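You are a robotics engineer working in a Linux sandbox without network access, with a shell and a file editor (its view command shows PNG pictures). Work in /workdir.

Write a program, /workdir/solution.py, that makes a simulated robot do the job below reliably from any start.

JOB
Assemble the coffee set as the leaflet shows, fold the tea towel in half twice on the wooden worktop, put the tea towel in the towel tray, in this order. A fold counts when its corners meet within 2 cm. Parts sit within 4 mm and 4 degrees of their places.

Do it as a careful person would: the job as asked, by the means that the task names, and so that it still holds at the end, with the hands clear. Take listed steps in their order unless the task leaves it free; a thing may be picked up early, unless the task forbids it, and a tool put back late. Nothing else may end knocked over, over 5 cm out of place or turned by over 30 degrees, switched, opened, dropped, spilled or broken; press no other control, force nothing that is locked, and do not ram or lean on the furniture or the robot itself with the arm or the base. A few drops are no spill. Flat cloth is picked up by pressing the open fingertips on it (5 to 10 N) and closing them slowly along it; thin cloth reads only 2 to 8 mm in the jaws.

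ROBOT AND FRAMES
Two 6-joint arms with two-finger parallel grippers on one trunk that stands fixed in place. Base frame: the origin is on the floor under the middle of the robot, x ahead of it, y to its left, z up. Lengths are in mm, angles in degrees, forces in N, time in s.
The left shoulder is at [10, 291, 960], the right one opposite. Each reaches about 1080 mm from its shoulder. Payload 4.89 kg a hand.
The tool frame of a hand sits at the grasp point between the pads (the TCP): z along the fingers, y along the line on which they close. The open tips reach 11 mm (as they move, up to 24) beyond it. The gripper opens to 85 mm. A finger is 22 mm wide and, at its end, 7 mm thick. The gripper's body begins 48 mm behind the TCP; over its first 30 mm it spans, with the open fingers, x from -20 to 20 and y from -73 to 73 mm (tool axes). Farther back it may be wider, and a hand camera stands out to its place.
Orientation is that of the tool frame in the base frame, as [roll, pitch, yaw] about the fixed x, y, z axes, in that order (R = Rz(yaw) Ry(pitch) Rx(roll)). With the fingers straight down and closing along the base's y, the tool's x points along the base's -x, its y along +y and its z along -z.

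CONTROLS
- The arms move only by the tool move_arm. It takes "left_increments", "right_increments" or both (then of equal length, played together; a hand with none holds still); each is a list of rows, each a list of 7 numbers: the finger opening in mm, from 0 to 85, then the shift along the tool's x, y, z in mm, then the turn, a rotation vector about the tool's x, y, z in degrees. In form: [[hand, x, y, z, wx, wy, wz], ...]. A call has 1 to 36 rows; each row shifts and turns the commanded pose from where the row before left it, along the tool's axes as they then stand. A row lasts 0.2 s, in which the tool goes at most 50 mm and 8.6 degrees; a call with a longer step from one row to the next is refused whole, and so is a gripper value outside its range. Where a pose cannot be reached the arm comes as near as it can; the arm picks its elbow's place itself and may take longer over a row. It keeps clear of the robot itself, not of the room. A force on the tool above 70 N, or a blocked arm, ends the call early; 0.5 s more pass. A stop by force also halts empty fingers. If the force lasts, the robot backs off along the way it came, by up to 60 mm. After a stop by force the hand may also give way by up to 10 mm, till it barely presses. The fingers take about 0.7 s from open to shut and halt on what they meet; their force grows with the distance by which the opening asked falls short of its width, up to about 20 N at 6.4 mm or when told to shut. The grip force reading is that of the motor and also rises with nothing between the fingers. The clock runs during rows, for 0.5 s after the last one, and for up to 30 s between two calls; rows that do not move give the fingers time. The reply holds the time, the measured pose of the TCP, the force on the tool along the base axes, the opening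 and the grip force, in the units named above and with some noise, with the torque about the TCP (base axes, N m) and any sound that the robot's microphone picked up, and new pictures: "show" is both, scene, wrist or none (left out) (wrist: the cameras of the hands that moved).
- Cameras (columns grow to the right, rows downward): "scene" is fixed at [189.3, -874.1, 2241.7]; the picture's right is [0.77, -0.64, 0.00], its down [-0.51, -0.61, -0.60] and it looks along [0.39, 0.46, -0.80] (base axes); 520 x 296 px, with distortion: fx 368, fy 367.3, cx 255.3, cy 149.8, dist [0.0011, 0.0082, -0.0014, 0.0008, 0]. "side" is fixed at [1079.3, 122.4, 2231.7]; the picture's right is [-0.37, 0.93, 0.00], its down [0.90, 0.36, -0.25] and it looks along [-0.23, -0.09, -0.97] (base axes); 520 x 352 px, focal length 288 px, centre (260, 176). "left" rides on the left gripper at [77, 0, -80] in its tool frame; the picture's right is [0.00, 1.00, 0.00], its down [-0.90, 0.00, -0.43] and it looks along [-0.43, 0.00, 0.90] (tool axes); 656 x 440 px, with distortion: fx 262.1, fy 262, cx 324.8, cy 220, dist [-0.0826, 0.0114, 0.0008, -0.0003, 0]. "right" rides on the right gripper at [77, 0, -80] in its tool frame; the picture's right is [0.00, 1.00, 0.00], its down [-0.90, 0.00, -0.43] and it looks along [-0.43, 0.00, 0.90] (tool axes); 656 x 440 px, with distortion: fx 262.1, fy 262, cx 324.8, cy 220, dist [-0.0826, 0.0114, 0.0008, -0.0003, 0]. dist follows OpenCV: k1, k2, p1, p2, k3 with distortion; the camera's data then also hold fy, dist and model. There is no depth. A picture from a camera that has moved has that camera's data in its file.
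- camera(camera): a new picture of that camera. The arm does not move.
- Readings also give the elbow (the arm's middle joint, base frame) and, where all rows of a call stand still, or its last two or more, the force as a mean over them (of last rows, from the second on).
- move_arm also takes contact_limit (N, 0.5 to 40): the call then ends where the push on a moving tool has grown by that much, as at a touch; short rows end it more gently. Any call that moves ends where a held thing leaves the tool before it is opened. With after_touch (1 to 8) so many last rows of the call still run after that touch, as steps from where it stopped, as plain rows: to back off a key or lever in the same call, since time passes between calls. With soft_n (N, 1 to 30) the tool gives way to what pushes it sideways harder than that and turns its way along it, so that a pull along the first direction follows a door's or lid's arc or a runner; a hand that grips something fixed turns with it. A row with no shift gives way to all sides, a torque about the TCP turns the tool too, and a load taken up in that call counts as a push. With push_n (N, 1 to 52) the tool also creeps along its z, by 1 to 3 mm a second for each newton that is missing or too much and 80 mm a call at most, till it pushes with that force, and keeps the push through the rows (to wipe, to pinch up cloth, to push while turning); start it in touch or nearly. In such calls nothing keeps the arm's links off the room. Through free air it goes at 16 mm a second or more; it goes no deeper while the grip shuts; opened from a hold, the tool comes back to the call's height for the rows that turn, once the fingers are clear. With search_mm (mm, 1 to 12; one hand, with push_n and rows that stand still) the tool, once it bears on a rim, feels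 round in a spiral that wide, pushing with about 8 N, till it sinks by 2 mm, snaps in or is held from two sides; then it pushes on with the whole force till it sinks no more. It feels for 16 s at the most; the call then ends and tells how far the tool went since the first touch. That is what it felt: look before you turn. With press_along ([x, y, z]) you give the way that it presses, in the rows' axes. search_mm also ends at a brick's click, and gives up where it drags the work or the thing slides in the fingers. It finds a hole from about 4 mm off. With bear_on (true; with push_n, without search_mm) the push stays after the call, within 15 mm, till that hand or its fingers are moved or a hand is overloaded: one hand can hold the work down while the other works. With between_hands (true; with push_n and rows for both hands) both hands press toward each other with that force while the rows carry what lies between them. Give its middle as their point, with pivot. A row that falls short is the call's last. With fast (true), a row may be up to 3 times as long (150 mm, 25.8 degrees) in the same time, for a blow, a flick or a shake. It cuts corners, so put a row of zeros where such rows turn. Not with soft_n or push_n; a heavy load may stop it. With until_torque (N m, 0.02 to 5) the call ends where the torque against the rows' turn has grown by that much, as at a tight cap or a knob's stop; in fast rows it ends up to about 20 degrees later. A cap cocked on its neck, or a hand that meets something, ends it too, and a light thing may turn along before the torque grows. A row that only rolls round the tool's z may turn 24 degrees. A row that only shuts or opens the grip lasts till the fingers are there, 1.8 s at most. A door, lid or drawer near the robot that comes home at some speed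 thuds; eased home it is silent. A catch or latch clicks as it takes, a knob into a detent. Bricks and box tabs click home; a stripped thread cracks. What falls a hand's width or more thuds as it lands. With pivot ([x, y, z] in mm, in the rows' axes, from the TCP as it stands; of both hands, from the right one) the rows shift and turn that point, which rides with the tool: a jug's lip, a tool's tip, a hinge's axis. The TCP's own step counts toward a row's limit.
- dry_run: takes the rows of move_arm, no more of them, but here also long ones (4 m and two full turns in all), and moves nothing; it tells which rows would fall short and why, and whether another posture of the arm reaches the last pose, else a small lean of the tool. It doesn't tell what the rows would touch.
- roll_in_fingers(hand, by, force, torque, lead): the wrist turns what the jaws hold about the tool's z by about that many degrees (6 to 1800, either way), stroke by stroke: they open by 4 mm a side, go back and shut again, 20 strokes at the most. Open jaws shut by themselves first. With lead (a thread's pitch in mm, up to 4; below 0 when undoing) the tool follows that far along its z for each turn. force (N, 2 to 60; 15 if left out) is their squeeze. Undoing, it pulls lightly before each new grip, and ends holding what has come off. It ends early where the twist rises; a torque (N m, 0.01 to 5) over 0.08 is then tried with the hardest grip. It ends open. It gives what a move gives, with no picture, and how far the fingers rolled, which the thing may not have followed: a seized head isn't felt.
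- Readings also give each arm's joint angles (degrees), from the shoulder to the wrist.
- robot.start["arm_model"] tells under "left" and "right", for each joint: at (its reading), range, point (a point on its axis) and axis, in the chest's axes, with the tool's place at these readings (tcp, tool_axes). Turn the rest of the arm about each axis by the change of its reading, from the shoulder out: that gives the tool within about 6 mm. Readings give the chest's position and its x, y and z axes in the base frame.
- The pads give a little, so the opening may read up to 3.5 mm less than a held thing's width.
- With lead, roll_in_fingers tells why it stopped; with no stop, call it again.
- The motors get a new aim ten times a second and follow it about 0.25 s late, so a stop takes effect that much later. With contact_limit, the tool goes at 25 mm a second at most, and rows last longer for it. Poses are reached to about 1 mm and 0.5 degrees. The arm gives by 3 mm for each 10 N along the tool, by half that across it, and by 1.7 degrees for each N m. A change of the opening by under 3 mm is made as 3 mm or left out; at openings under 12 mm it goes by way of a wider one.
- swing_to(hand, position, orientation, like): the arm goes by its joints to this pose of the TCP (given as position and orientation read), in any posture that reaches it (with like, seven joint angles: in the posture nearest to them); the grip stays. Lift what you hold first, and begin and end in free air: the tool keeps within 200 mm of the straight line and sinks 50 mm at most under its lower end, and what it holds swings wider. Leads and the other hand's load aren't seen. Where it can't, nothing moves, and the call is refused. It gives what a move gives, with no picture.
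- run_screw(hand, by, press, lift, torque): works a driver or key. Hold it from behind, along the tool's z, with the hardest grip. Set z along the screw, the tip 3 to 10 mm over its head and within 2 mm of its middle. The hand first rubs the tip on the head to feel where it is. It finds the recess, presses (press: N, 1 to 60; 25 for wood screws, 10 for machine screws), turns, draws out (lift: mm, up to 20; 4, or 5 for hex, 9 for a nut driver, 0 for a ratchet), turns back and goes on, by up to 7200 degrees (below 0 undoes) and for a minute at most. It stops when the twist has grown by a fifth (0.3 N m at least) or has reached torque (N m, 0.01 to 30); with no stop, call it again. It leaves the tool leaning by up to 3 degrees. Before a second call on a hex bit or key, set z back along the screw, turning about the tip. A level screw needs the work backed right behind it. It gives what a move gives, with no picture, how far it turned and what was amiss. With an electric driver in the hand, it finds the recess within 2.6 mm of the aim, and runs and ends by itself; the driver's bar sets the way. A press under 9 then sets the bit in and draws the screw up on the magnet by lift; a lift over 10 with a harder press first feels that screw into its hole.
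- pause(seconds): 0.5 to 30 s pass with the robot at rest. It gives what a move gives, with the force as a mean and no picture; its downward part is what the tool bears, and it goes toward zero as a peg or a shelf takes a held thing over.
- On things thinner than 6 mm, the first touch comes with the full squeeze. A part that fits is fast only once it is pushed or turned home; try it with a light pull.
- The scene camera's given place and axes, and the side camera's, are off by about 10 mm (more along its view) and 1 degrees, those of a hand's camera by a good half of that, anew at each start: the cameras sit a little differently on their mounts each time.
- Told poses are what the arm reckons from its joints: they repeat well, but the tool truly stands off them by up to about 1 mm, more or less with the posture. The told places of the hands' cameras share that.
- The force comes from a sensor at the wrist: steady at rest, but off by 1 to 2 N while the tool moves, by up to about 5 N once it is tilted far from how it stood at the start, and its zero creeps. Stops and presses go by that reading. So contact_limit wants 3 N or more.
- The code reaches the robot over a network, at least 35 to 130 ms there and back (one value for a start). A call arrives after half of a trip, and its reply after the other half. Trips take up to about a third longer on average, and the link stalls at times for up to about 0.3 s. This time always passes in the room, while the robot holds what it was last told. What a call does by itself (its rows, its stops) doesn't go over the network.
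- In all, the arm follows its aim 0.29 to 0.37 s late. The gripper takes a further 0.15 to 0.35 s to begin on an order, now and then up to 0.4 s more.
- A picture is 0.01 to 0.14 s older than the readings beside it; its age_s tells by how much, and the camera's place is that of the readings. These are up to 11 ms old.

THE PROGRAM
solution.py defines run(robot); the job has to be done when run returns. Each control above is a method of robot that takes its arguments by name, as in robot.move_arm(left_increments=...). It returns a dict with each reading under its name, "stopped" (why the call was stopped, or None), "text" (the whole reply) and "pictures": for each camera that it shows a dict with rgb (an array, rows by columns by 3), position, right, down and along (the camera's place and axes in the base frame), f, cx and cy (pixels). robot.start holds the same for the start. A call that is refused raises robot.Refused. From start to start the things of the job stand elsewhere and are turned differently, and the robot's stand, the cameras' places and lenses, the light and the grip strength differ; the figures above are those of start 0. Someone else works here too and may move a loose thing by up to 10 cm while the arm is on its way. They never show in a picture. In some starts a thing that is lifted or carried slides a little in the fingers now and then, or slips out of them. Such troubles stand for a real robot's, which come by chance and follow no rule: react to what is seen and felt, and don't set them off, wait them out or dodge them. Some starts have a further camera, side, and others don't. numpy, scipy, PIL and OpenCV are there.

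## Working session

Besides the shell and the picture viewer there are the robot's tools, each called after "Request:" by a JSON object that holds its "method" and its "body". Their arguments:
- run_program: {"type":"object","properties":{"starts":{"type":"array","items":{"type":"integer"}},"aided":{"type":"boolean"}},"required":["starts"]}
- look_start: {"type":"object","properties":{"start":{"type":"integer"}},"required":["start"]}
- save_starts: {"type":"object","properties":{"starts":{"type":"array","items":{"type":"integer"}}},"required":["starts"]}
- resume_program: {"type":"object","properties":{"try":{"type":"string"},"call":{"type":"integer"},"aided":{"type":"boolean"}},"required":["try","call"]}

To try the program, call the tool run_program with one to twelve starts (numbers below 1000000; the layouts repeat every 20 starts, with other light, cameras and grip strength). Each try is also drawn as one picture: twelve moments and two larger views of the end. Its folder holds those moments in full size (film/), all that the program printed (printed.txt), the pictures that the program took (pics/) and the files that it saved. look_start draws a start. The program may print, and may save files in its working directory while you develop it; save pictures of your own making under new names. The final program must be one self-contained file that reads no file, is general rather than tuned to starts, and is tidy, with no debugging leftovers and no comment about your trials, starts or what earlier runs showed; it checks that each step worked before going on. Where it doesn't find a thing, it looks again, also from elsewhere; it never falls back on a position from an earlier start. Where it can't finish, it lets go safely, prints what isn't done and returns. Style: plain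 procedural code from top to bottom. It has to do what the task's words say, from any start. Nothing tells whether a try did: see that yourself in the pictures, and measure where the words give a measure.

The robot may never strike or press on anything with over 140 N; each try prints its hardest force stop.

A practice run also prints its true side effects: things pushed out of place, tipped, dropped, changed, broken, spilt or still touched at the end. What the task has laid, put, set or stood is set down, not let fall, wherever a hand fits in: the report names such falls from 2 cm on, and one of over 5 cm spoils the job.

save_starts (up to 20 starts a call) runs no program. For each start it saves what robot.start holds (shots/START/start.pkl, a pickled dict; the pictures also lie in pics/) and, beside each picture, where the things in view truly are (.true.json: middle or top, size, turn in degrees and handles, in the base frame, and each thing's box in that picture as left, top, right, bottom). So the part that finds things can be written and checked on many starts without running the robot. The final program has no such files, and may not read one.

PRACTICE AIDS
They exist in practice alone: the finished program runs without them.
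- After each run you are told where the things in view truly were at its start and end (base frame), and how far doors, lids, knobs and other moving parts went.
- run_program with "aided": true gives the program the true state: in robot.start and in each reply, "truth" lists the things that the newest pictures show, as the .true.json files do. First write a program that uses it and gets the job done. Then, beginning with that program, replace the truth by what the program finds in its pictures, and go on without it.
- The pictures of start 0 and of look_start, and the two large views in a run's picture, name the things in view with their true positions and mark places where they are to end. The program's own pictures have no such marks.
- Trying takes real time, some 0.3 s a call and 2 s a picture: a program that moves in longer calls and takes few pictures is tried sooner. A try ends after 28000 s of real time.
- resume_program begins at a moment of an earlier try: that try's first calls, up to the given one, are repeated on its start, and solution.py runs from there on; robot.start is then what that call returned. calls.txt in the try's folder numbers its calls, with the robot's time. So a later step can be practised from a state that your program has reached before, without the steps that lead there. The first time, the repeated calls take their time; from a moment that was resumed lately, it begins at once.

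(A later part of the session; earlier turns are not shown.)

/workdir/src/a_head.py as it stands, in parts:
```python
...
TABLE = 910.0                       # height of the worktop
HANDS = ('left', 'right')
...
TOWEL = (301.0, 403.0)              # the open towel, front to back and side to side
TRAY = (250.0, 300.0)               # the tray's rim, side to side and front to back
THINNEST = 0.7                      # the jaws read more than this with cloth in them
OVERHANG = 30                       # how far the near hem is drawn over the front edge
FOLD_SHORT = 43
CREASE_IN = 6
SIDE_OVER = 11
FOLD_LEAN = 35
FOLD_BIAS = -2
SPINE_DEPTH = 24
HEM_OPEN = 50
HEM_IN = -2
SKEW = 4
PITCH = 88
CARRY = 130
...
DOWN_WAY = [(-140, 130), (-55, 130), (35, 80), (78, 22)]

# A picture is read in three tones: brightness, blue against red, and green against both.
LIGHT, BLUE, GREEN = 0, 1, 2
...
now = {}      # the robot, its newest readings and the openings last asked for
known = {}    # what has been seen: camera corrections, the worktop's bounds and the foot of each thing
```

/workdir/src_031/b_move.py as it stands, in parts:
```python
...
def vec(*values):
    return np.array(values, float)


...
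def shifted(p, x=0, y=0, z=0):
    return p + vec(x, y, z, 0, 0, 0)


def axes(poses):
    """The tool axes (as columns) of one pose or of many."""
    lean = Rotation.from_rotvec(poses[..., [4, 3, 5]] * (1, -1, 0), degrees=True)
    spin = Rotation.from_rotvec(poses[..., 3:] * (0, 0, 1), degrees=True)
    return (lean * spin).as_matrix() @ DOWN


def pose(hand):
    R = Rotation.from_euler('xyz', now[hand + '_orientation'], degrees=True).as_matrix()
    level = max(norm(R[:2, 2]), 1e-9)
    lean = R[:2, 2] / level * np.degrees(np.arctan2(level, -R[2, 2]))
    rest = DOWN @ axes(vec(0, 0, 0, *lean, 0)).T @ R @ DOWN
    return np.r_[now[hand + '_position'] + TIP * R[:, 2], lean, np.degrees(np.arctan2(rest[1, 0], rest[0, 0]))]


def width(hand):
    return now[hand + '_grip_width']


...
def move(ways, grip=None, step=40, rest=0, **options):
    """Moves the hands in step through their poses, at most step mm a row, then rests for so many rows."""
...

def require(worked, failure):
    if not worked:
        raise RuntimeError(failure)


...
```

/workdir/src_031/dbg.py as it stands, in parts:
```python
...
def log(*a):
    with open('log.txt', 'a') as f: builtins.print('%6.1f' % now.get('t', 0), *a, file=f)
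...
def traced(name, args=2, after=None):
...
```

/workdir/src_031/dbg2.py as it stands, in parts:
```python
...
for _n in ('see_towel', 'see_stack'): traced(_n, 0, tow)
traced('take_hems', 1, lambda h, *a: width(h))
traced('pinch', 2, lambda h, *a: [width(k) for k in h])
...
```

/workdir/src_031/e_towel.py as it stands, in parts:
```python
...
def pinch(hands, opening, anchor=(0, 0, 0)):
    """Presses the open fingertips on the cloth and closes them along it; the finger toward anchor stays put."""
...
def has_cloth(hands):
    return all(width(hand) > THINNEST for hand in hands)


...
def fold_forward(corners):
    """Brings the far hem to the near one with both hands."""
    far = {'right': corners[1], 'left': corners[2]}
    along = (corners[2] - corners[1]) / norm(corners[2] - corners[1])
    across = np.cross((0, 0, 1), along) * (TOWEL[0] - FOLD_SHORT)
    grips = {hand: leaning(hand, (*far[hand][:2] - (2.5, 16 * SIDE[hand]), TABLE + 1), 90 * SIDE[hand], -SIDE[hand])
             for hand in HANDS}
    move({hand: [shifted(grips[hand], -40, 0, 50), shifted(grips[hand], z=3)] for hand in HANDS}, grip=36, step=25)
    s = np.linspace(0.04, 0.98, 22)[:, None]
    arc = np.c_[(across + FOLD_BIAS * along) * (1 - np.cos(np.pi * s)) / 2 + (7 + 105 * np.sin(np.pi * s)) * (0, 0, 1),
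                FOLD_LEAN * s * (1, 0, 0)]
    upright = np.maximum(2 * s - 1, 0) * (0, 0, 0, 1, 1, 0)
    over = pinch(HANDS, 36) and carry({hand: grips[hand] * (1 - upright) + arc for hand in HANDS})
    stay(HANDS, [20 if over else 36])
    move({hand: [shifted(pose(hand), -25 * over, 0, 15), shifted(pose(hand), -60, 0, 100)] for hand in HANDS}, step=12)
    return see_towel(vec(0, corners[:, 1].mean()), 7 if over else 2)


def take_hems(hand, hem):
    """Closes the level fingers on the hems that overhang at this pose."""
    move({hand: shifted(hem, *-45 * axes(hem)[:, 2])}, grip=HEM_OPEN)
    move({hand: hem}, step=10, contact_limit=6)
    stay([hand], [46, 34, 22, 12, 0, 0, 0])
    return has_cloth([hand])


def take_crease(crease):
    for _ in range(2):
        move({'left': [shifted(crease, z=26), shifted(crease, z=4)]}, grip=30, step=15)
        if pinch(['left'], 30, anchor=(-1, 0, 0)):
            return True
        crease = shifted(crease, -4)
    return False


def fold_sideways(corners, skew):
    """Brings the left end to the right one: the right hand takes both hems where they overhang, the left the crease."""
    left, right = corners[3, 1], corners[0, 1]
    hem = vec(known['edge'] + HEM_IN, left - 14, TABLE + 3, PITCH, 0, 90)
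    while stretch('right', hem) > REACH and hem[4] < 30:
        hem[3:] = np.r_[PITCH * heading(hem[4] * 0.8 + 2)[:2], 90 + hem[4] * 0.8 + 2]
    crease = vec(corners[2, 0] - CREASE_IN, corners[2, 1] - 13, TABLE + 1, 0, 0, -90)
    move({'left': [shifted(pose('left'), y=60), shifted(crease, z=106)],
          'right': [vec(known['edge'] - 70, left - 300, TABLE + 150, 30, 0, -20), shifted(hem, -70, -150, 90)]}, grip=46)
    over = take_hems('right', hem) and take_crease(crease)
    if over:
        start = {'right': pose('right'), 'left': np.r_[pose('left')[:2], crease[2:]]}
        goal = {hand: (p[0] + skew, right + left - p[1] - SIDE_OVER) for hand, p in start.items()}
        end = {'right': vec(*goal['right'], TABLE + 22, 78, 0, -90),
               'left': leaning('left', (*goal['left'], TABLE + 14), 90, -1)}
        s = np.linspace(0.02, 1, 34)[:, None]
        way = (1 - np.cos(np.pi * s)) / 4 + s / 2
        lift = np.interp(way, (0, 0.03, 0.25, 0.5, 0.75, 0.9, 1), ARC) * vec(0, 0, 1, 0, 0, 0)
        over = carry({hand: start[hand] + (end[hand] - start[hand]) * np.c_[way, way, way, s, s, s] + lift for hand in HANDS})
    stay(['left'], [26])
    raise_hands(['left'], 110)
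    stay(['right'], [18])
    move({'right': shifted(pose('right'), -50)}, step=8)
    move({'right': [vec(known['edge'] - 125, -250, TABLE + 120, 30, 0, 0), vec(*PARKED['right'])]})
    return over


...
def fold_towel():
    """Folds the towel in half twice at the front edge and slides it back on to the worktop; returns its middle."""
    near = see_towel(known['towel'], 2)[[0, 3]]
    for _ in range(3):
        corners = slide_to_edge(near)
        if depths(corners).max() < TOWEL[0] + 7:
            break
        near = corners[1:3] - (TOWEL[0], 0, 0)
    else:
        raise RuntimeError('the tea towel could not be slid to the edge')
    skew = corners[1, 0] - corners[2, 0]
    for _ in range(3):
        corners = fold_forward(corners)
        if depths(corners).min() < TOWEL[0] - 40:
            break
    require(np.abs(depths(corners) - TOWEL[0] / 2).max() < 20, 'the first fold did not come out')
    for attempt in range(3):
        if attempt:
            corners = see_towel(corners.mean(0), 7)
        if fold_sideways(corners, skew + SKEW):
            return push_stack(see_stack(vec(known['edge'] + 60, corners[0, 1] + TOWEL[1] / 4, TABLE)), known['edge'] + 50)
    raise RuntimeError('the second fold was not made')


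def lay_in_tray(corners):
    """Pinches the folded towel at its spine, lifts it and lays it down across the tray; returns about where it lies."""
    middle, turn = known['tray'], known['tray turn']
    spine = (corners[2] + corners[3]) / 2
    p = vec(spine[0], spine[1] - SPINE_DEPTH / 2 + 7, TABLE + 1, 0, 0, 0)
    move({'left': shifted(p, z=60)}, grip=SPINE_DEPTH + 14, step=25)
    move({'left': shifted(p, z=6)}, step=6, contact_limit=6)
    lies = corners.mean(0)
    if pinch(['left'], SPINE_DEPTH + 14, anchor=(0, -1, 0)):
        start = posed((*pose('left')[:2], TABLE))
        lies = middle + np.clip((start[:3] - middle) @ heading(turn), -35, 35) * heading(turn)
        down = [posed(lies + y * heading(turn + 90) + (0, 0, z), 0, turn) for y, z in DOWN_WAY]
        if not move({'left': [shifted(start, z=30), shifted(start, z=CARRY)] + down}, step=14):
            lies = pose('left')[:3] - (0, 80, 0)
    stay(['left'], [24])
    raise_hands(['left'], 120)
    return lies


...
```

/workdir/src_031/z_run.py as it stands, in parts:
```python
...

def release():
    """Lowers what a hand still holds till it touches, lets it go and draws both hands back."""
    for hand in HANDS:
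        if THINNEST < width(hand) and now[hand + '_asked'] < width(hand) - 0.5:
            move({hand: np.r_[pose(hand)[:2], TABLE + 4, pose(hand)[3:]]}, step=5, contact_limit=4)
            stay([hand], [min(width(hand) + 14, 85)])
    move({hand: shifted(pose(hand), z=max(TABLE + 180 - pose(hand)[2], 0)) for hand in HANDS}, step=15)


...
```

```bash
cd /workdir; grep -B6 -A14 "left the tool" runs/020_start39/log.txt | cut -c1-250; ls runs | cut -c1-3 | uniq -c | tr '\n' ' '
```

```text
# plan tasting glass tilt 0 pick 0 30 place 0 58
around t 21.1 right [671.0, -167.3, 968.6] [-179.9, -0.1, 179.7] F [0.7, 0.3, 0.2] w 79.9 0.1
grip t 23.4 right [671.0, -167.2, 968.6] [-179.9, -0.1, 179.7] F [0.6, 0.6, 0.1] w 56.7 20.2
stopped: stopped in row 11 (right hand): the held thing left the tool; the commanded pose is now the measured one
over t 26.1 right [785.5, -191.1, 1013.9] [180.0, -0.1, -179.8] F [0.5, 0.6, -0.2] w 48.3 0.2
down t 29.0 right [785.3, -191.2, 970.1] [180.0, 0.0, -179.8] F [0.8, 0.7, 0.1] w 48.3 0.1
# seat foot 1.1 w 48.3 F [0.8, 0.7, 0.1] tasting glass off(-82.0,-69.5) z[903.0, 973.0] tilt 89
# after t 34.1 tasting glass off(-82.0,-69.5) z[903.0, 973.0] tilt 89
# plan filter saucer tilt 0 pick 10 18 place 0 62
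around t 39.9 right [746.9, -374.1, 925.9] [180.0, 0.5, -170.2] F [0.9, 0.4, 0.5] w 85.3 0.1
grip t 41.4 right [746.9, -374.0, 926.1] [179.9, 0.5, -170.2] F [1.0, 0.5, 0.7] w 79.7 19.9
over t 45.2 right [784.6, -190.9, 1019.2] [-179.7, -0.1, -179.6] F [0.1, -0.2, -0.1] w 79.7 19.2
down t 47.4 right [785.3, -191.4, 992.1] [179.9, 0.2, 179.9] F [0.8, 0.0, -0.2] w 79.7 19.2
# seat foot 65.4 w 79.7 F [0.8, 0.0, -0.2] filter saucer off(+0.0,-0.5) z[976.0, 996.0] tilt 1
# after t 51.9 filter saucer off(+0.0,+1.5) z[918.0, 936.0] tilt 0
# plan filter chamber tilt 0 pick 0 90 place 0 93
around t 57.9 right [634.9, -273.1, 955.7] [179.9, 0.1, -179.7] F [0.5, -0.1, 0.3] w 74.5 0.0
grip t 60.0 right [634.9, -273.1, 955.8] [179.9, 0.1, -179.6] F [0.3, 0.0, 0.2] w 51.3 19.4
      1 002       1 003       4 004       8 005       8 006       8 007      12 008      12 009      10 010      10 011       8 012       8 013       6 014       6 015       8 016      12 017       1 018      12 019      12 020      12 021      12 022       4 023       8 024       9 025       9 026      12 027      10 028      10 029      12 030      12 031      10 032       1 033       1 034 
```

View /workdir/runs/032_start1003/film.png

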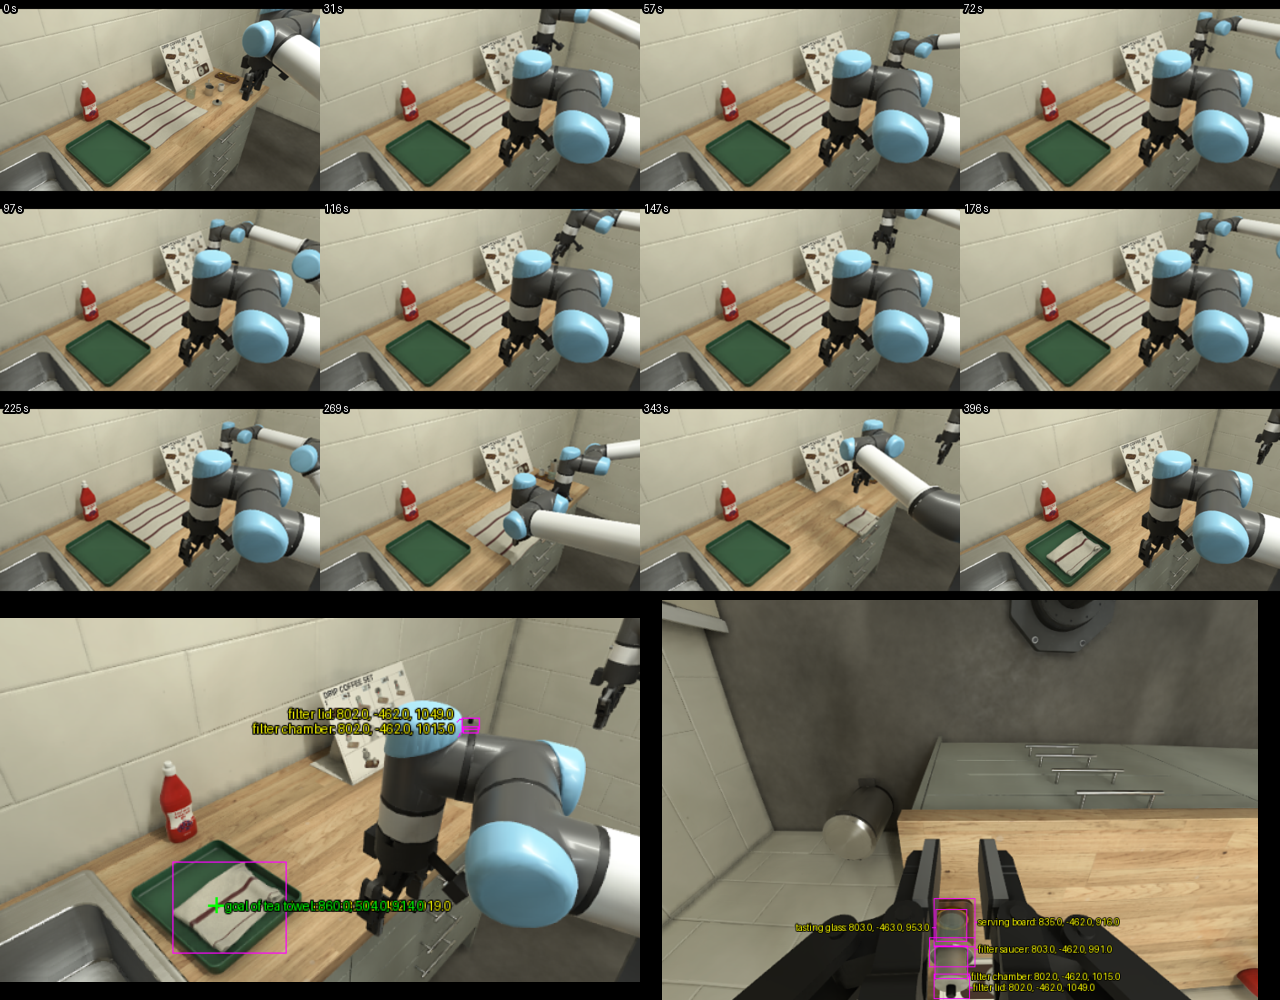

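```bash
cd /workdir; python3 - <<'E'
s=open('src/a_head.py').read()
a=s.index("THINNEST = 0.7"); b=s.index("# A picture is read in three tones")
s=s[:a]+'''THINNEST = 0.7                      # the jaws read more than this with cloth in them
OVERHANG = 30                       # how far the near hem is drawn over the front edge
TAKEN_UP = 43                       # the cloth that the pinch and the crease take up in the first fold
SIDE_OVER = 13                      # how far the second fold reaches over, as the top layers draw back when carried

# The second fold's arc: the share of the way gone and the height of the hands there.
ARC = ((0, 0.03, 0.25, 0.5, 0.75, 0.9, 1), (0, 14, 100, 165, 98, 30, 0))
# The spine's way down into the tray: its place to the left of the tray's middle and its height.
TRAY_WAY = ((-140, 130), (-55, 130), (35, 80), (78, 22))

'''+s[b:]
open('src/a_head.py','w').write(s)

s=open('src/e_towel.py').read()
def rep(a,b):
    global s
    assert s.count(a)==1,(a,s.count(a))
    s=s.replace(a,b)
rep("(TOWEL[0] - FOLD_SHORT)","(TOWEL[0] - TAKEN_UP)")
rep('''    arc = np.c_[(across + FOLD_BIAS * along) * (1 - np.cos(np.pi * s)) / 2 + (7 + 105 * np.sin(np.pi * s)) * (0, 0, 1),
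                FOLD_LEAN * s * (1, 0, 0)]
''','''    arc = np.c_[(across - 2 * along) * (1 - np.cos(np.pi * s)) / 2 + (7 + 105 * np.sin(np.pi * s)) * (0, 0, 1), s * (35, 0, 0)]
''')
a=s.index("def take_hems"); b=s.index("def take_crease")
s=s[:a]+'''def take_hems(hem):
    """Closes the right hand's level fingers on the overhanging hems, anew until both layers are pressed flat."""
    move({'right': shifted(hem, *-45 * axes(hem)[:, 2])}, grip=50)
    move({'right': hem}, step=10, contact_limit=6)
    for _ in range(4):
        stay(['right'], [22, 0])
        if width('right') < 4:
            break
    return has_cloth(['right'])


'''+s[b:]
rep("vec(known['edge'] + HEM_IN, left - 14, TABLE + 3, PITCH, 0, 90)","vec(known['edge'] - 2, left - 14, TABLE + 3, 88, 0, 90)")
rep("np.r_[PITCH * heading","np.r_[88 * heading")
rep("corners[2, 0] - CREASE_IN","corners[2, 0] - 6")
rep("take_hems('right', hem)","take_hems(hem)")
rep("np.interp(way, (0, 0.03, 0.25, 0.5, 0.75, 0.9, 1), ARC)","np.interp(way, *ARC)")
rep("skew = corners[1, 0] - corners[2, 0]","skew = corners[1, 0] - corners[2, 0] + 1")
rep("fold_sideways(corners, skew + SKEW)","fold_sideways(corners, skew)")
rep("spine[1] - SPINE_DEPTH / 2 + 7","spine[1] - 5")
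rep("grip=SPINE_DEPTH + 14","grip=38")
rep("pinch(['left'], SPINE_DEPTH + 14,","pinch(['left'], 38,")
rep("for y, z in DOWN_WAY]","for y, z in TRAY_WAY]")
rep('''        if not move({'left': [shifted(start, z=30), shifted(start, z=CARRY)] + down}, step=14):
            lies = pose('left')[:3] - (0, 80, 0)
''','''        if not move({'left': [shifted(start, z=30), shifted(start, z=TRAY_WAY[0][1])] + down}, step=14):
            release('left')
            lies = vec(*pose('left')[:2], TABLE) - (0, 80, 0)
''')
open('src/e_towel.py','w').write(s)

s=open('src/z_run.py').read()
a=s.index("def release"); b=s.index("def run")
s=s[:a]+s[b:]
rep('''        release()
''','''        for hand in HANDS:
            release(hand)
        move({hand: shifted(pose(hand), z=max(TABLE + 180 - pose(hand)[2], 0)) for hand in HANDS}, step=15)
''')
open('src/z_run.py','w').write(s)

s=open('src/b_move.py').read()
rep('''def require(''','''def release(hand):
    """Lowers what a hand still holds till it touches, and lets it go."""
    if THINNEST < width(hand) and now[hand + '_asked'] < width(hand) - 0.5:
        move({hand: np.r_[pose(hand)[:2], TABLE + 4, pose(hand)[3:]]}, step=5, contact_limit=4)
        stay([hand], [min(width(hand) + 14, 85)])


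def require(''')
open('src/b_move.py','w').write(s)
s=open('src/dbg2.py').read()
rep("traced('take_hems', 1, lambda h, *a: width(h))","""traced('take_hems', 0, lambda *a: width('right'))
_stay = stay
def stay(hands, grips, **o):
    r = _stay(hands, grips, **o)
    if TAG[-1].startswith('take_hems') and width('right') > 4: log('# thick', width('right'))
    return r""")
open('src/dbg2.py','w').write(s)
E
grep -n "[A-Z]\{4,\}" src/e_towel.py | grep -o "[A-Z_]\{4,\}" | sort | uniq -c; ./mk.sh src/dbg.py src/dbg2.py
```

```text
      1 BLUE
      3 GREEN
     15 HANDS
      1 LIGHT
      2 OVERHANG
      1 PARKED
      2 REACH
      6 SIDE
      1 SIDE_OVER
     19 TABLE
      1 TAKEN_UP
      1 THINNEST
     10 TOWEL
      2 TRAY
      2 TRAY_WAY
980 main.py
```

Request:
{"method": "run_program", "body": {"starts": [501,503,504,507,505,509,511,513,515,517,519,508], "aided": true}}

```text
start 501: the program ran to its end; ended at 277 s after 113 calls; force stops 0; side effects: none; picture: runs/035_start501/film.png
truly, at the start (base frame, mm): serving board middle [823.0, -336.0, 916.0], turned -90.0 degrees; tasting glass middle [685.0, -167.0, 945.0], turned 176.0 degrees; filter saucer middle [814.0, -481.0, 919.0], turned 101.0 degrees; filter chamber middle [874.0, -136.0, 936.0], turned -98.0 degrees; filter press middle [677.0, -425.0, 931.0], turned 18.0 degrees; filter lid middle [600.0, -231.0, 923.0], turned 169.0 degrees; milk pot middle [695.0, -351.0, 932.0], turned -22.0 degrees; tea towel middle [806.0, 114.0, 911.0], its own corners [[650.0, -93.0, 911.0], [952.0, -92.0, 911.0], [955.0, 311.0, 911.0], [654.0, 310.0, 911.0]], 100% lying open; wooden worktop top [890.0, 41.0, 910.0], turned -90.0 degrees; towel tray top [769.0, 494.0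, 914.0], turned -91.0 degrees
truly, at the end (base frame, mm): serving board middle [823.0, -336.0, 916.0], turned -90.0 degrees; tasting glass middle [824.0, -304.0, 953.0], turned 176.0 degrees; filter saucer middle [824.0, -305.0, 991.0], turned 66.0 degrees; filter chamber middle [823.0, -304.0, 1015.0], turned -98.0 degrees; filter press middle [823.0, -305.0, 1013.0], turned 16.0 degrees; filter lid middle [823.0, -305.0, 1049.0], turned 169.0 degrees; milk pot middle [823.0, -383.0, 940.0], turned 73.0 degrees; tea towel middle [746.0, 492.0, 918.0], its own corners [[672.0, 391.0, 915.0], [680.0, 396.0, 927.0], [675.0, 396.0, 928.0], [674.0, 406.0, 932.0]], 26% lying open; wooden worktop top [890.0, 41.0, 910.0], turned -90.0 degrees; towel tray top [769.0, 494.0, 914.0], turned -91.0 degrees; towel tray middle [769.0, 494.0, 925.0], turned -91.0 degrees
truly, parts that move: top sink unit drawer slides from 0 (shut) to 475 (open) mm: 0 at the start, 0 to 0 on the way, 0 at the end; second sink unit drawer slides from 0 (shut) to 475 (open) mm: 0 at the start, 0 to 0 on the way, 0 at the end; third sink unit drawer slides from 0 (shut) to 475 (open) mm: 0 at the start, 0 to 0 on the way, 0 at the end

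start 503: the program ran to its end; ended at 305 s after 113 calls; force stops 0; side effects: none; picture: runs/035_start503/film.png
truly, at the start (base frame, mm): serving board middle [835.0, -463.0, 916.0], turned 2.0 degrees; tasting glass middle [868.0, -94.0, 945.0], turned 155.0 degrees; filter saucer middle [651.0, -368.0, 919.0], turned 98.0 degrees; filter chamber middle [810.0, -204.0, 936.0], turned -73.0 degrees; filter press middle [876.0, -298.0, 930.0], turned 118.0 degrees; filter lid middle [718.0, -151.0, 923.0], turned 35.0 degrees; milk pot middle [781.0, -290.0, 932.0], turned 107.0 degrees; tea towel middle [870.0, 151.0, 911.0], its own corners [[712.0, -54.0, 911.0], [1013.0, -57.0, 911.0], [1022.0, 346.0, 911.0], [721.0, 348.0, 911.0]], 100% lying open; wooden worktop top [890.0, 41.0, 910.0], turned -90.0 degrees; towel tray top [860.0, 504.0, 914.0], turned -86.0 degrees
truly, at the end (base frame, mm): serving board middle [835.0, -463.0, 916.0], turned 2.0 degrees; tasting glass middle [803.0, -466.0, 953.0], turned 135.0 degrees; filter saucer middle [802.0, -466.0, 991.0], turned 97.0 degrees; filter chamber middle [802.0, -465.0, 1015.0], turned -72.0 degrees; filter press middle [801.0, -464.0, 1013.0], turned 118.0 degrees; filter lid middle [802.0, -465.0, 1049.0], turned 35.0 degrees; milk pot middle [882.0, -462.0, 940.0], turned -54.0 degrees; tea towel middle [826.0, 499.0, 918.0], its own corners [[754.0, 396.0, 915.0], [755.0, 401.0, 926.0], [762.0, 395.0, 919.0], [765.0, 406.0, 926.0]], 26% lying open; wooden worktop top [890.0, 41.0, 910.0], turned -90.0 degrees; towel tray top [860.0, 504.0, 914.0], turned -86.0 degrees
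truly, parts that move: top sink unit drawer slides from 0 (shut) to 475 (open) mm: 0 at the start, 0 to 0 on the way, 0 at the end; second sink unit drawer slides from 0 (shut) to 475 (open) mm: 0 at the start, 0 to 0 on the way, 0 at the end; third sink unit drawer slides from 0 (shut) to 475 (open) mm: 0 at the start, 0 to 0 on the way, 0 at the end; tap lever turns from 0 (shut) to 40 (open) degrees: 0 at the start, 0 to 0 on the way, 0 at the end; tap spout turns from 0 (shut) to 60 (open) degrees: 0 at the start, 0 to 0 on the way, 0 at the end

start 504: the program ran to its end; ended at 309 s after 126 calls; force stops 0; side effects: none; picture: runs/035_start504/film.png
truly, at the start (base frame, mm): serving board middle [862.0, -352.0, 916.0], turned 1.0 degrees; tasting glass middle [890.0, -250.0, 945.0], turned -90.0 degrees; filter saucer middle [842.0, -479.0, 919.0], turned -65.0 degrees; filter chamber middle [887.0, -138.0, 936.0], turned -100.0 degrees; filter press middle [650.0, -429.0, 930.0], turned -34.0 degrees; filter lid middle [696.0, -191.0, 924.0], turned 53.0 degrees; milk pot middle [673.0, -327.0, 932.0], turned -60.0 degrees; tea towel middle [870.0, 101.0, 911.0], its own corners [[712.0, -104.0, 911.0], [1013.0, -107.0, 911.0], [1022.0, 296.0, 911.0], [721.0, 298.0, 911.0]], 100% lying open; wooden worktop top [890.0, -9.0, 910.0], turned -90.0 degrees; towel tray top [819.0, 444.0, 914.0], turned -91.0 degrees
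truly, at the end (base frame, mm): serving board middle [862.0, -352.0, 916.0], turned 1.0 degrees; tasting glass middle [829.0, -353.0, 953.0], turned -84.0 degrees; filter saucer middle [828.0, -353.0, 991.0], turned -65.0 degrees; filter chamber middle [827.0, -353.0, 1015.0], turned -95.0 degrees; filter press middle [827.0, -354.0, 1013.0], turned -34.0 degrees; filter lid middle [826.0, -353.0, 1049.0], turned 53.0 degrees; milk pot middle [908.0, -351.0, 940.0], turned 140.0 degrees; tea towel middle [790.0, 434.0, 918.0], its own corners [[721.0, 330.0, 915.0], [728.0, 333.0, 928.0], [720.0, 334.0, 928.0], [724.0, 347.0, 931.0]], 27% lying open; wooden worktop top [890.0, -9.0, 910.0], turned -90.0 degrees; towel tray top [819.0, 444.0, 914.0], turned -91.0 degrees; towel tray middle [819.0, 444.0, 925.0], turned -91.0 degrees
truly, parts that move: top sink unit drawer slides from 0 (shut) to 475 (open) mm: 0 at the start, 0 to 0 on the way, 0 at the end; second sink unit drawer slides from 0 (shut) to 475 (open) mm: 0 at the start, 0 to 0 on the way, 0 at the end; third sink unit drawer slides from 0 (shut) to 475 (open) mm: 0 at the start, 0 to 0 on the way, 0 at the end

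start 507: the program ran to its end; ended at 307 s after 118 calls; force stops 0; side effects: none; picture: runs/035_start507/film.png
truly, at the start (base frame, mm): serving board middle [767.0, -365.0, 916.0], turned -86.0 degrees; tasting glass middle [894.0, -133.0, 945.0], turned -158.0 degrees; filter saucer middle [898.0, -448.0, 919.0], turned -156.0 degrees; filter chamber middle [754.0, -94.0, 936.0], turned 22.0 degrees; filter press middle [663.0, -223.0, 930.0], turned -34.0 degrees; filter lid middle [648.0, -435.0, 923.0], turned -45.0 degrees; milk pot middle [893.0, -236.0, 932.0], turned -39.0 degrees; tea towel middle [870.0, 151.0, 911.0], its own corners [[712.0, -54.0, 911.0], [1013.0, -57.0, 911.0], [1022.0, 346.0, 911.0], [721.0, 348.0, 911.0]], 100% lying open; wooden worktop top [890.0, 41.0, 910.0], turned -90.0 degrees; towel tray top [760.0, 500.0, 914.0], turned -89.0 degrees
truly, at the end (base frame, mm): serving board middle [767.0, -365.0, 916.0], turned -86.0 degrees; tasting glass middle [766.0, -331.0, 953.0], turned -158.0 degrees; filter saucer middle [765.0, -330.0, 991.0], turned -156.0 degrees; filter chamber middle [765.0, -329.0, 1015.0], turned 23.0 degrees; filter press middle [765.0, -329.0, 1013.0], turned -33.0 degrees; filter lid middle [764.0, -330.0, 1049.0], turned -46.0 degrees; milk pot middle [770.0, -412.0, 940.0], turned 30.0 degrees; tea towel middle [718.0, 500.0, 919.0], its own corners [[637.0, 408.0, 915.0], [641.0, 413.0, 925.0], [633.0, 411.0, 924.0], [642.0, 413.0, 928.0]], 27% lying open; wooden worktop top [890.0, 41.0, 910.0], turned -90.0 degrees; towel tray top [760.0, 500.0, 914.0], turned -89.0 degrees; towel tray middle [760.0, 500.0, 925.0], turned -89.0 degrees
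truly, parts that move: top sink unit drawer slides from 0 (shut) to 475 (open) mm: 0 at the start, 0 to 0 on the way, 0 at the end; second sink unit drawer slides from 0 (shut) to 475 (open) mm: 0 at the start, 0 to 0 on the way, 0 at the end; third sink unit drawer slides from 0 (shut) to 475 (open) mm: 0 at the start, 0 to 0 on the way, 0 at the end

start 505: the program ran to its end; ended at 288 s after 117 calls; force stops 0; side effects: none; picture: runs/035_start505/film.png
truly, at the start (base frame, mm): serving board middle [729.0, -168.0, 916.0], turned 91.0 degrees; tasting glass middle [831.0, -256.0, 945.0], turned -168.0 degrees; filter saucer middle [742.0, -406.0, 919.0], turned 61.0 degrees; filter chamber middle [880.0, -356.0, 936.0], turned 9.0 degrees; filter press middle [879.0, -472.0, 930.0], turned 14.0 degrees; filter lid middle [631.0, -369.0, 923.0], turned -136.0 degrees; milk pot middle [641.0, -143.0, 932.0], turned 74.0 degrees; tea towel middle [870.0, 151.0, 911.0], its own corners [[712.0, -54.0, 911.0], [1013.0, -57.0, 911.0], [1022.0, 346.0, 911.0], [721.0, 348.0, 911.0]], 100% lying open; wooden worktop top [890.0, 41.0, 910.0], turned -90.0 degrees; towel tray top [758.0, 507.0, 914.0], turned -96.0 degrees
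truly, at the end (base frame, mm): serving board middle [729.0, -168.0, 916.0], turned 91.0 degrees; tasting glass middle [729.0, -200.0, 953.0], turned -168.0 degrees; filter saucer middle [729.0, -201.0, 991.0], turned 61.0 degrees; filter chamber middle [729.0, -202.0, 1015.0], turned 10.0 degrees; filter press middle [729.0, -202.0, 1013.0], turned 14.0 degrees; filter lid middle [729.0, -201.0, 1049.0], turned -136.0 degrees; milk pot middle [728.0, -121.0, 940.0], turned 4.0 degrees; tea towel middle [748.0, 507.0, 918.0], its own corners [[667.0, 425.0, 915.0], [668.0, 425.0, 921.0], [657.0, 415.0, 920.0], [668.0, 416.0, 925.0]], 28% lying open; wooden worktop top [890.0, 41.0, 910.0], turned -90.0 degrees; towel tray top [758.0, 507.0, 914.0], turned -96.0 degrees; towel tray middle [758.0, 507.0, 925.0], turned -96.0 degrees
truly, parts that move: top sink unit drawer slides from 0 (shut) to 475 (open) mm: 0 at the start, 0 to 0 on the way, 0 at the end; second sink unit drawer slides from 0 (shut) to 475 (open) mm: 0 at the start, 0 to 0 on the way, 0 at the end

start 509: the program ran to its end; ended at 294 s after 114 calls; force stops 0; side effects: none; picture: runs/035_start509/film.png
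truly, at the start (base frame, mm): serving board middle [855.0, -398.0, 916.0], turned 175.0 degrees; tasting glass middle [760.0, -509.0, 945.0], turned -176.0 degrees; filter saucer middle [895.0, -539.0, 919.0], turned -87.0 degrees; filter chamber middle [901.0, -257.0, 936.0], turned 9.0 degrees; filter press middle [717.0, -391.0, 930.0], turned 162.0 degrees; filter lid middle [714.0, -83.0, 923.0], turned -3.0 degrees; milk pot middle [715.0, -301.0, 932.0], turned 67.0 degrees; tea towel middle [920.0, 101.0, 911.0], its own corners [[762.0, -104.0, 911.0], [1063.0, -107.0, 911.0], [1072.0, 296.0, 911.0], [771.0, 298.0, 911.0]], 100% lying open; wooden worktop top [940.0, -9.0, 910.0], turned -90.0 degrees; towel tray top [811.0, 447.0, 914.0], turned -91.0 degrees
truly, at the end (base frame, mm): serving board middle [855.0, -398.0, 916.0], turned 175.0 degrees; tasting glass middle [887.0, -399.0, 953.0], turned -175.0 degrees; filter saucer middle [887.0, -400.0, 991.0], turned -87.0 degrees; filter chamber middle [887.0, -401.0, 1015.0], turned 9.0 degrees; filter press middle [887.0, -401.0, 1013.0], turned 162.0 degrees; filter lid middle [888.0, -400.0, 1049.0], turned -3.0 degrees; milk pot middle [808.0, -394.0, 940.0], turned 67.0 degrees; tea towel middle [779.0, 442.0, 918.0], its own corners [[711.0, 337.0, 915.0], [715.0, 340.0, 928.0], [709.0, 341.0, 928.0], [711.0, 357.0, 931.0]], 27% lying open; wooden worktop top [940.0, -9.0, 910.0], turned -90.0 degrees; towel tray top [811.0, 447.0, 914.0], turned -91.0 degrees; towel tray middle [811.0, 447.0, 925.0], turned -91.0 degrees
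truly, parts that move: top sink unit drawer slides from 0 (shut) to 475 (open) mm: 0 at the start, 0 to 0 on the way, 0 at the end; second sink unit drawer slides from 0 (shut) to 475 (open) mm: 0 at the start, 0 to 0 on the way, 0 at the end

start 511: the program ran to its end; ended at 277 s after 114 calls; force stops 0; side effects: none; picture: runs/035_start511/film.png
truly, at the start (base frame, mm): serving board middle [774.0, -339.0, 916.0], turned 169.0 degrees; tasting glass middle [921.0, -200.0, 945.0], turned 66.0 degrees; filter saucer middle [703.0, -496.0, 919.0], turned -11.0 degrees; filter chamber middle [835.0, -170.0, 936.0], turned -16.0 degrees; filter press middle [745.0, -215.0, 931.0], turned 178.0 degrees; filter lid middle [911.0, -497.0, 923.0], turned -114.0 degrees; milk pot middle [920.0, -386.0, 932.0], turned 10.0 degrees; tea towel middle [920.0, 101.0, 911.0], its own corners [[762.0, -104.0, 911.0], [1063.0, -107.0, 911.0], [1072.0, 296.0, 911.0], [771.0, 298.0, 911.0]], 100% lying open; wooden worktop top [940.0, -9.0, 910.0], turned -90.0 degrees; towel tray top [885.0, 462.0, 914.0], turned -90.0 degrees
truly, at the end (base frame, mm): serving board middle [774.0, -339.0, 916.0], turned 169.0 degrees; tasting glass middle [807.0, -344.0, 953.0], turned 66.0 degrees; filter saucer middle [808.0, -345.0, 991.0], turned -11.0 degrees; filter chamber middle [809.0, -344.0, 1015.0], turned -16.0 degrees; filter press middle [808.0, -343.0, 1013.0], turned 179.0 degrees; filter lid middle [809.0, -344.0, 1049.0], turned -114.0 degrees; milk pot middle [730.0, -330.0, 940.0], turned -19.0 degrees; tea towel middle [851.0, 462.0, 918.0], its own corners [[784.0, 362.0, 915.0], [779.0, 365.0, 922.0], [772.0, 362.0, 919.0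], [778.0, 370.0, 926.0]], 27% lying open; wooden worktop top [940.0, -9.0, 910.0], turned -90.0 degrees; towel tray top [885.0, 462.0, 914.0], turned -90.0 degrees
truly, parts that move: top sink unit drawer slides from 0 (shut) to 475 (open) mm: 0 at the start, 0 to 0 on the way, 0 at the end; second sink unit drawer slides from 0 (shut) to 475 (open) mm: 0 at the start, 0 to 0 on the way, 0 at the end; tap lever turns from 0 (shut) to 40 (open) degrees: 0 at the start, 0 to 0 on the way, 0 at the end; tap spout turns from 0 (shut) to 60 (open) degrees: 0 at the start, 0 to 0 on the way, 0 at the end

start 513: the program ran to its end; ended at 293 s after 117 calls; force stops 0; side effects: none; picture: runs/035_start513/film.png
truly, at the start (base frame, mm): serving board middle [799.0, -251.0, 916.0], turned -87.0 degrees; tasting glass middle [903.0, -361.0, 945.0], turned 119.0 degrees; filter saucer middle [790.0, -469.0, 919.0], turned 114.0 degrees; filter chamber middle [778.0, -105.0, 936.0], turned 106.0 degrees; filter press middle [686.0, -384.0, 931.0], turned -167.0 degrees; filter lid middle [679.0, -490.0, 924.0], turned -160.0 degrees; milk pot middle [647.0, -221.0, 932.0], turned 127.0 degrees; tea towel middle [870.0, 151.0, 911.0], its own corners [[712.0, -54.0, 911.0], [1013.0, -57.0, 911.0], [1022.0, 346.0, 911.0], [721.0, 348.0, 911.0]], 100% lying open; wooden worktop top [890.0, 41.0, 910.0], turned -90.0 degrees; towel tray top [814.0, 500.0, 914.0], turned -87.0 degrees
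truly, at the end (base frame, mm): serving board middle [798.0, -252.0, 916.0], turned -87.0 degrees; tasting glass middle [796.0, -220.0, 953.0], turned 120.0 degrees; filter saucer middle [796.0, -219.0, 991.0], turned 113.0 degrees; filter chamber middle [796.0, -219.0, 1015.0], turned 136.0 degrees; filter press middle [795.0, -218.0, 1013.0], turned -166.0 degrees; filter lid middle [796.0, -219.0, 1049.0], turned -161.0 degrees; milk pot middle [800.0, -299.0, 940.0], turned -145.0 degrees; tea towel middle [799.0, 495.0, 918.0], its own corners [[745.0, 391.0, 915.0], [743.0, 394.0, 923.0], [736.0, 383.0, 923.0], [739.0, 394.0, 929.0]], 28% lying open; wooden worktop top [890.0, 41.0, 910.0], turned -90.0 degrees; towel tray top [814.0, 500.0, 914.0], turned -87.0 degrees; towel tray middle [814.0, 500.0, 925.0], turned -87.0 degrees
truly, parts that move: top sink unit drawer slides from 0 (shut) to 475 (open) mm: 0 at the start, 0 to 0 on the way, 0 at the end; second sink unit drawer slides from 0 (shut) to 475 (open) mm: 0 at the start, 0 to 0 on the way, 0 at the end; third sink unit drawer slides from 0 (shut) to 475 (open) mm: 0 at the start, 0 to 0 on the way, 0 at the end; tap lever turns from 0 (shut) to 40 (open) degrees: 0 at the start, 0 to 0 on the way, 0 at the end

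start 515: the program ran to its end; ended at 302 s after 114 calls; force stops 0; side effects: none; picture: runs/035_start515/film.png
truly, at the start (base frame, mm): serving board middle [884.0, -240.0, 916.0], turned 105.0 degrees; tasting glass middle [661.0, -336.0, 945.0], turned 40.0 degrees; filter saucer middle [879.0, -547.0, 919.0], turned -64.0 degrees; filter chamber middle [902.0, -427.0, 936.0], turned -100.0 degrees; filter press middle [779.0, -416.0, 930.0], turned -161.0 degrees; filter lid middle [757.0, -214.0, 923.0], turned 54.0 degrees; milk pot middle [671.0, -425.0, 932.0], turned 17.0 degrees; tea towel middle [870.0, 101.0, 911.0], its own corners [[712.0, -104.0, 911.0], [1013.0, -107.0, 911.0], [1022.0, 296.0, 911.0], [721.0, 298.0, 911.0]], 100% lying open; wooden worktop top [890.0, -9.0, 910.0], turned -90.0 degrees; towel tray top [777.0, 450.0, 914.0], turned -93.0 degrees
truly, at the end (base frame, mm): serving board middle [884.0, -240.0, 916.0], turned 105.0 degrees; tasting glass middle [893.0, -271.0, 953.0], turned 40.0 degrees; filter saucer middle [894.0, -272.0, 991.0], turned -65.0 degrees; filter chamber middle [893.0, -272.0, 1015.0], turned -169.0 degrees; filter press middle [894.0, -273.0, 1013.0], turned -162.0 degrees; filter lid middle [894.0, -273.0, 1049.0], turned 54.0 degrees; milk pot middle [873.0, -194.0, 940.0], turned -43.0 degrees; tea towel middle [755.0, 450.0, 919.0], its own corners [[674.0, 355.0, 915.0], [680.0, 357.0, 927.0], [678.0, 356.0, 929.0], [683.0, 366.0, 930.0]], 26% lying open; wooden worktop top [890.0, -9.0, 910.0], turned -90.0 degrees; towel tray top [777.0, 451.0, 914.0], turned -93.0 degrees; towel tray middle [777.0, 451.0, 925.0], turned -93.0 degrees
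truly, parts that move: top sink unit drawer slides from 0 (shut) to 475 (open) mm: 0 at the start, 0 to 0 on the way, 0 at the end; second sink unit drawer slides from 0 (shut) to 475 (open) mm: 0 at the start, 0 to 0 on the way, 0 at the end; third sink unit drawer slides from 0 (shut) to 475 (open) mm: 0 at the start, 0 to 0 on the way, 0 at the end

start 517: the program ran to its end; ended at 320 s after 120 calls; force stops 0; side effects: none; picture: runs/035_start517/film.png
truly, at the start (base frame, mm): serving board middle [713.0, -225.0, 916.0], turned 112.0 degrees; tasting glass middle [886.0, -93.0, 945.0], turned -61.0 degrees; filter saucer middle [901.0, -411.0, 919.0], turned 68.0 degrees; filter chamber middle [842.0, -212.0, 936.0], turned -152.0 degrees; filter press middle [685.0, -405.0, 931.0], turned 130.0 degrees; filter lid middle [778.0, -366.0, 923.0], turned -103.0 degrees; milk pot middle [779.0, -64.0, 932.0], turned -175.0 degrees; tea towel middle [874.0, 191.0, 911.0], its own corners [[723.0, -19.0, 911.0], [1024.0, -11.0, 911.0], [1019.0, 391.0, 911.0], [717.0, 384.0, 911.0]], 100% lying open; wooden worktop top [890.0, 91.0, 910.0], turned -90.0 degrees; towel tray top [765.0, 560.0, 914.0], turned -92.0 degrees
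truly, at the end (base frame, mm): serving board middle [713.0, -225.0, 916.0], turned 112.0 degrees; tasting glass middle [726.0, -255.0, 953.0], turned -61.0 degrees; filter saucer middle [726.0, -255.0, 991.0], turned 68.0 degrees; filter chamber middle [727.0, -256.0, 1015.0], turned -152.0 degrees; filter press middle [727.0, -255.0, 1013.0], turned 130.0 degrees; filter lid middle [728.0, -256.0, 1049.0], turned -104.0 degrees; milk pot middle [696.0, -183.0, 940.0], turned 134.0 degrees; tea towel middle [746.0, 557.0, 918.0], its own corners [[670.0, 456.0, 915.0], [676.0, 461.0, 926.0], [681.0, 456.0, 917.0], [680.0, 464.0, 927.0]], 26% lying open; wooden worktop top [890.0, 91.0, 910.0], turned -90.0 degrees; towel tray top [765.0, 560.0, 914.0], turned -92.0 degrees; towel tray middle [765.0, 560.0, 925.0], turned -92.0 degrees
truly, parts that move: top sink unit drawer slides from 0 (shut) to 475 (open) mm: 0 at the start, 0 to 0 on the way, 0 at the end; second sink unit drawer slides from 0 (shut) to 475 (open) mm: 0 at the start, 0 to 0 on the way, 0 at the end; third sink unit drawer slides from 0 (shut) to 475 (open) mm: 0 at the start, 0 to 0 on the way, 0 at the end

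start 519: the program ran to its end; ended at 294 s after 118 calls; force stops 0; side effects: none; picture: runs/035_start519/film.png
truly, at the start (base frame, mm): serving board middle [785.0, -225.0, 916.0], turned -90.0 degrees; tasting glass middle [671.0, -168.0, 945.0], turned 29.0 degrees; filter saucer middle [747.0, -374.0, 919.0], turned 93.0 degrees; filter chamber middle [635.0, -273.0, 936.0], turned 112.0 degrees; filter press middle [911.0, -156.0, 930.0], turned 97.0 degrees; filter lid middle [894.0, -321.0, 923.0], turned -162.0 degrees; milk pot middle [837.0, -81.0, 932.0], turned -76.0 degrees; tea towel middle [910.0, 237.0, 911.0], its own corners [[749.0, 34.0, 911.0], [1050.0, 28.0, 911.0], [1064.0, 430.0, 911.0], [763.0, 437.0, 911.0]], 100% lying open; wooden worktop top [890.0, 141.0, 910.0], turned -90.0 degrees; towel tray top [797.0, 598.0, 914.0], turned -93.0 degrees
truly, at the end (base frame, mm): serving board middle [785.0, -226.0, 916.0], turned -90.0 degrees; tasting glass middle [785.0, -193.0, 953.0], turned 29.0 degrees; filter saucer middle [785.0, -192.0, 991.0], turned 73.0 degrees; filter chamber middle [785.0, -191.0, 1015.0], turned 110.0 degrees; filter press middle [784.0, -191.0, 1013.0], turned 126.0 degrees; filter lid middle [785.0, -191.0, 1049.0], turned -157.0 degrees; milk pot middle [785.0, -273.0, 940.0], turned -16.0 degrees; tea towel middle [763.0, 605.0, 919.0], its own corners [[688.0, 513.0, 915.0], [686.0, 525.0, 921.0], [680.0, 504.0, 915.0], [685.0, 512.0, 924.0]], 27% lying open; wooden worktop top [890.0, 141.0, 910.0], turned -90.0 degrees; towel tray top [797.0, 598.0, 914.0], turned -93.0 degrees
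truly, parts that move: top sink unit drawer slides from 0 (shut) to 475 (open) mm: 0 at the start, 0 to 0 on the way, 0 at the end; second sink unit drawer slides from 0 (shut) to 475 (open) mm: 0 at the start, 0 to 0 on the way, 0 at the end; third sink unit drawer slides from 0 (shut) to 475 (open) mm: 0 at the start, 0 to 0 on the way, 0 at the end

start 508: the program ran to its end; ended at 292 s after 117 calls; force stops 0; side effects: none; picture: runs/035_start508/film.png
truly, at the start (base frame, mm): serving board middle [720.0, -336.0, 916.0], turned -104.0 degrees; tasting glass middle [823.0, -106.0, 945.0], turned -80.0 degrees; filter saucer middle [891.0, -313.0, 919.0], turned 146.0 degrees; filter chamber middle [715.0, -121.0, 936.0], turned -63.0 degrees; filter press middle [844.0, -462.0, 930.0], turned 3.0 degrees; filter lid middle [711.0, -478.0, 924.0], turned -116.0 degrees; milk pot middle [610.0, -330.0, 932.0], turned 122.0 degrees; tea towel middle [866.0, 135.0, 911.0], its own corners [[708.0, -71.0, 911.0], [1009.0, -71.0, 915.0], [1017.0, 331.0, 911.0], [716.0, 332.0, 911.0]], 100% lying open; wooden worktop top [890.0, 41.0, 910.0], turned -90.0 degrees; towel tray top [751.0, 505.0, 914.0], turned -90.0 degrees
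truly, at the end (base frame, mm): serving board middle [720.0, -336.0, 916.0], turned -104.0 degrees; tasting glass middle [729.0, -304.0, 953.0], turned -80.0 degrees; filter saucer middle [728.0, -303.0, 991.0], turned 146.0 degrees; filter chamber middle [729.0, -302.0, 1015.0], turned -64.0 degrees; filter press middle [729.0, -302.0, 1013.0], turned 3.0 degrees; filter lid middle [729.0, -303.0, 1049.0], turned -116.0 degrees; milk pot middle [708.0, -382.0, 940.0], turned -179.0 degrees; tea towel middle [713.0, 509.0, 919.0], its own corners [[643.0, 413.0, 915.0], [638.0, 424.0, 922.0], [631.0, 413.0, 918.0], [639.0, 415.0, 925.0]], 27% lying open; wooden worktop top [890.0, 41.0, 910.0], turned -90.0 degrees; towel tray top [751.0, 505.0, 914.0], turned -90.0 degrees; towel tray middle [751.0, 505.0, 925.0], turned -90.0 degrees
truly, parts that move: top sink unit drawer slides from 0 (shut) to 475 (open) mm: 0 at the start, 0 to 0 on the way, 0 at the end; second sink unit drawer slides from 0 (shut) to 475 (open) mm: 0 at the start, 0 to 0 on the way, 0 at the end; third sink unit drawer slides from 0 (shut) to 475 (open) mm: 0 at the start, 0 to 0 on the way, 0 at the end
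```

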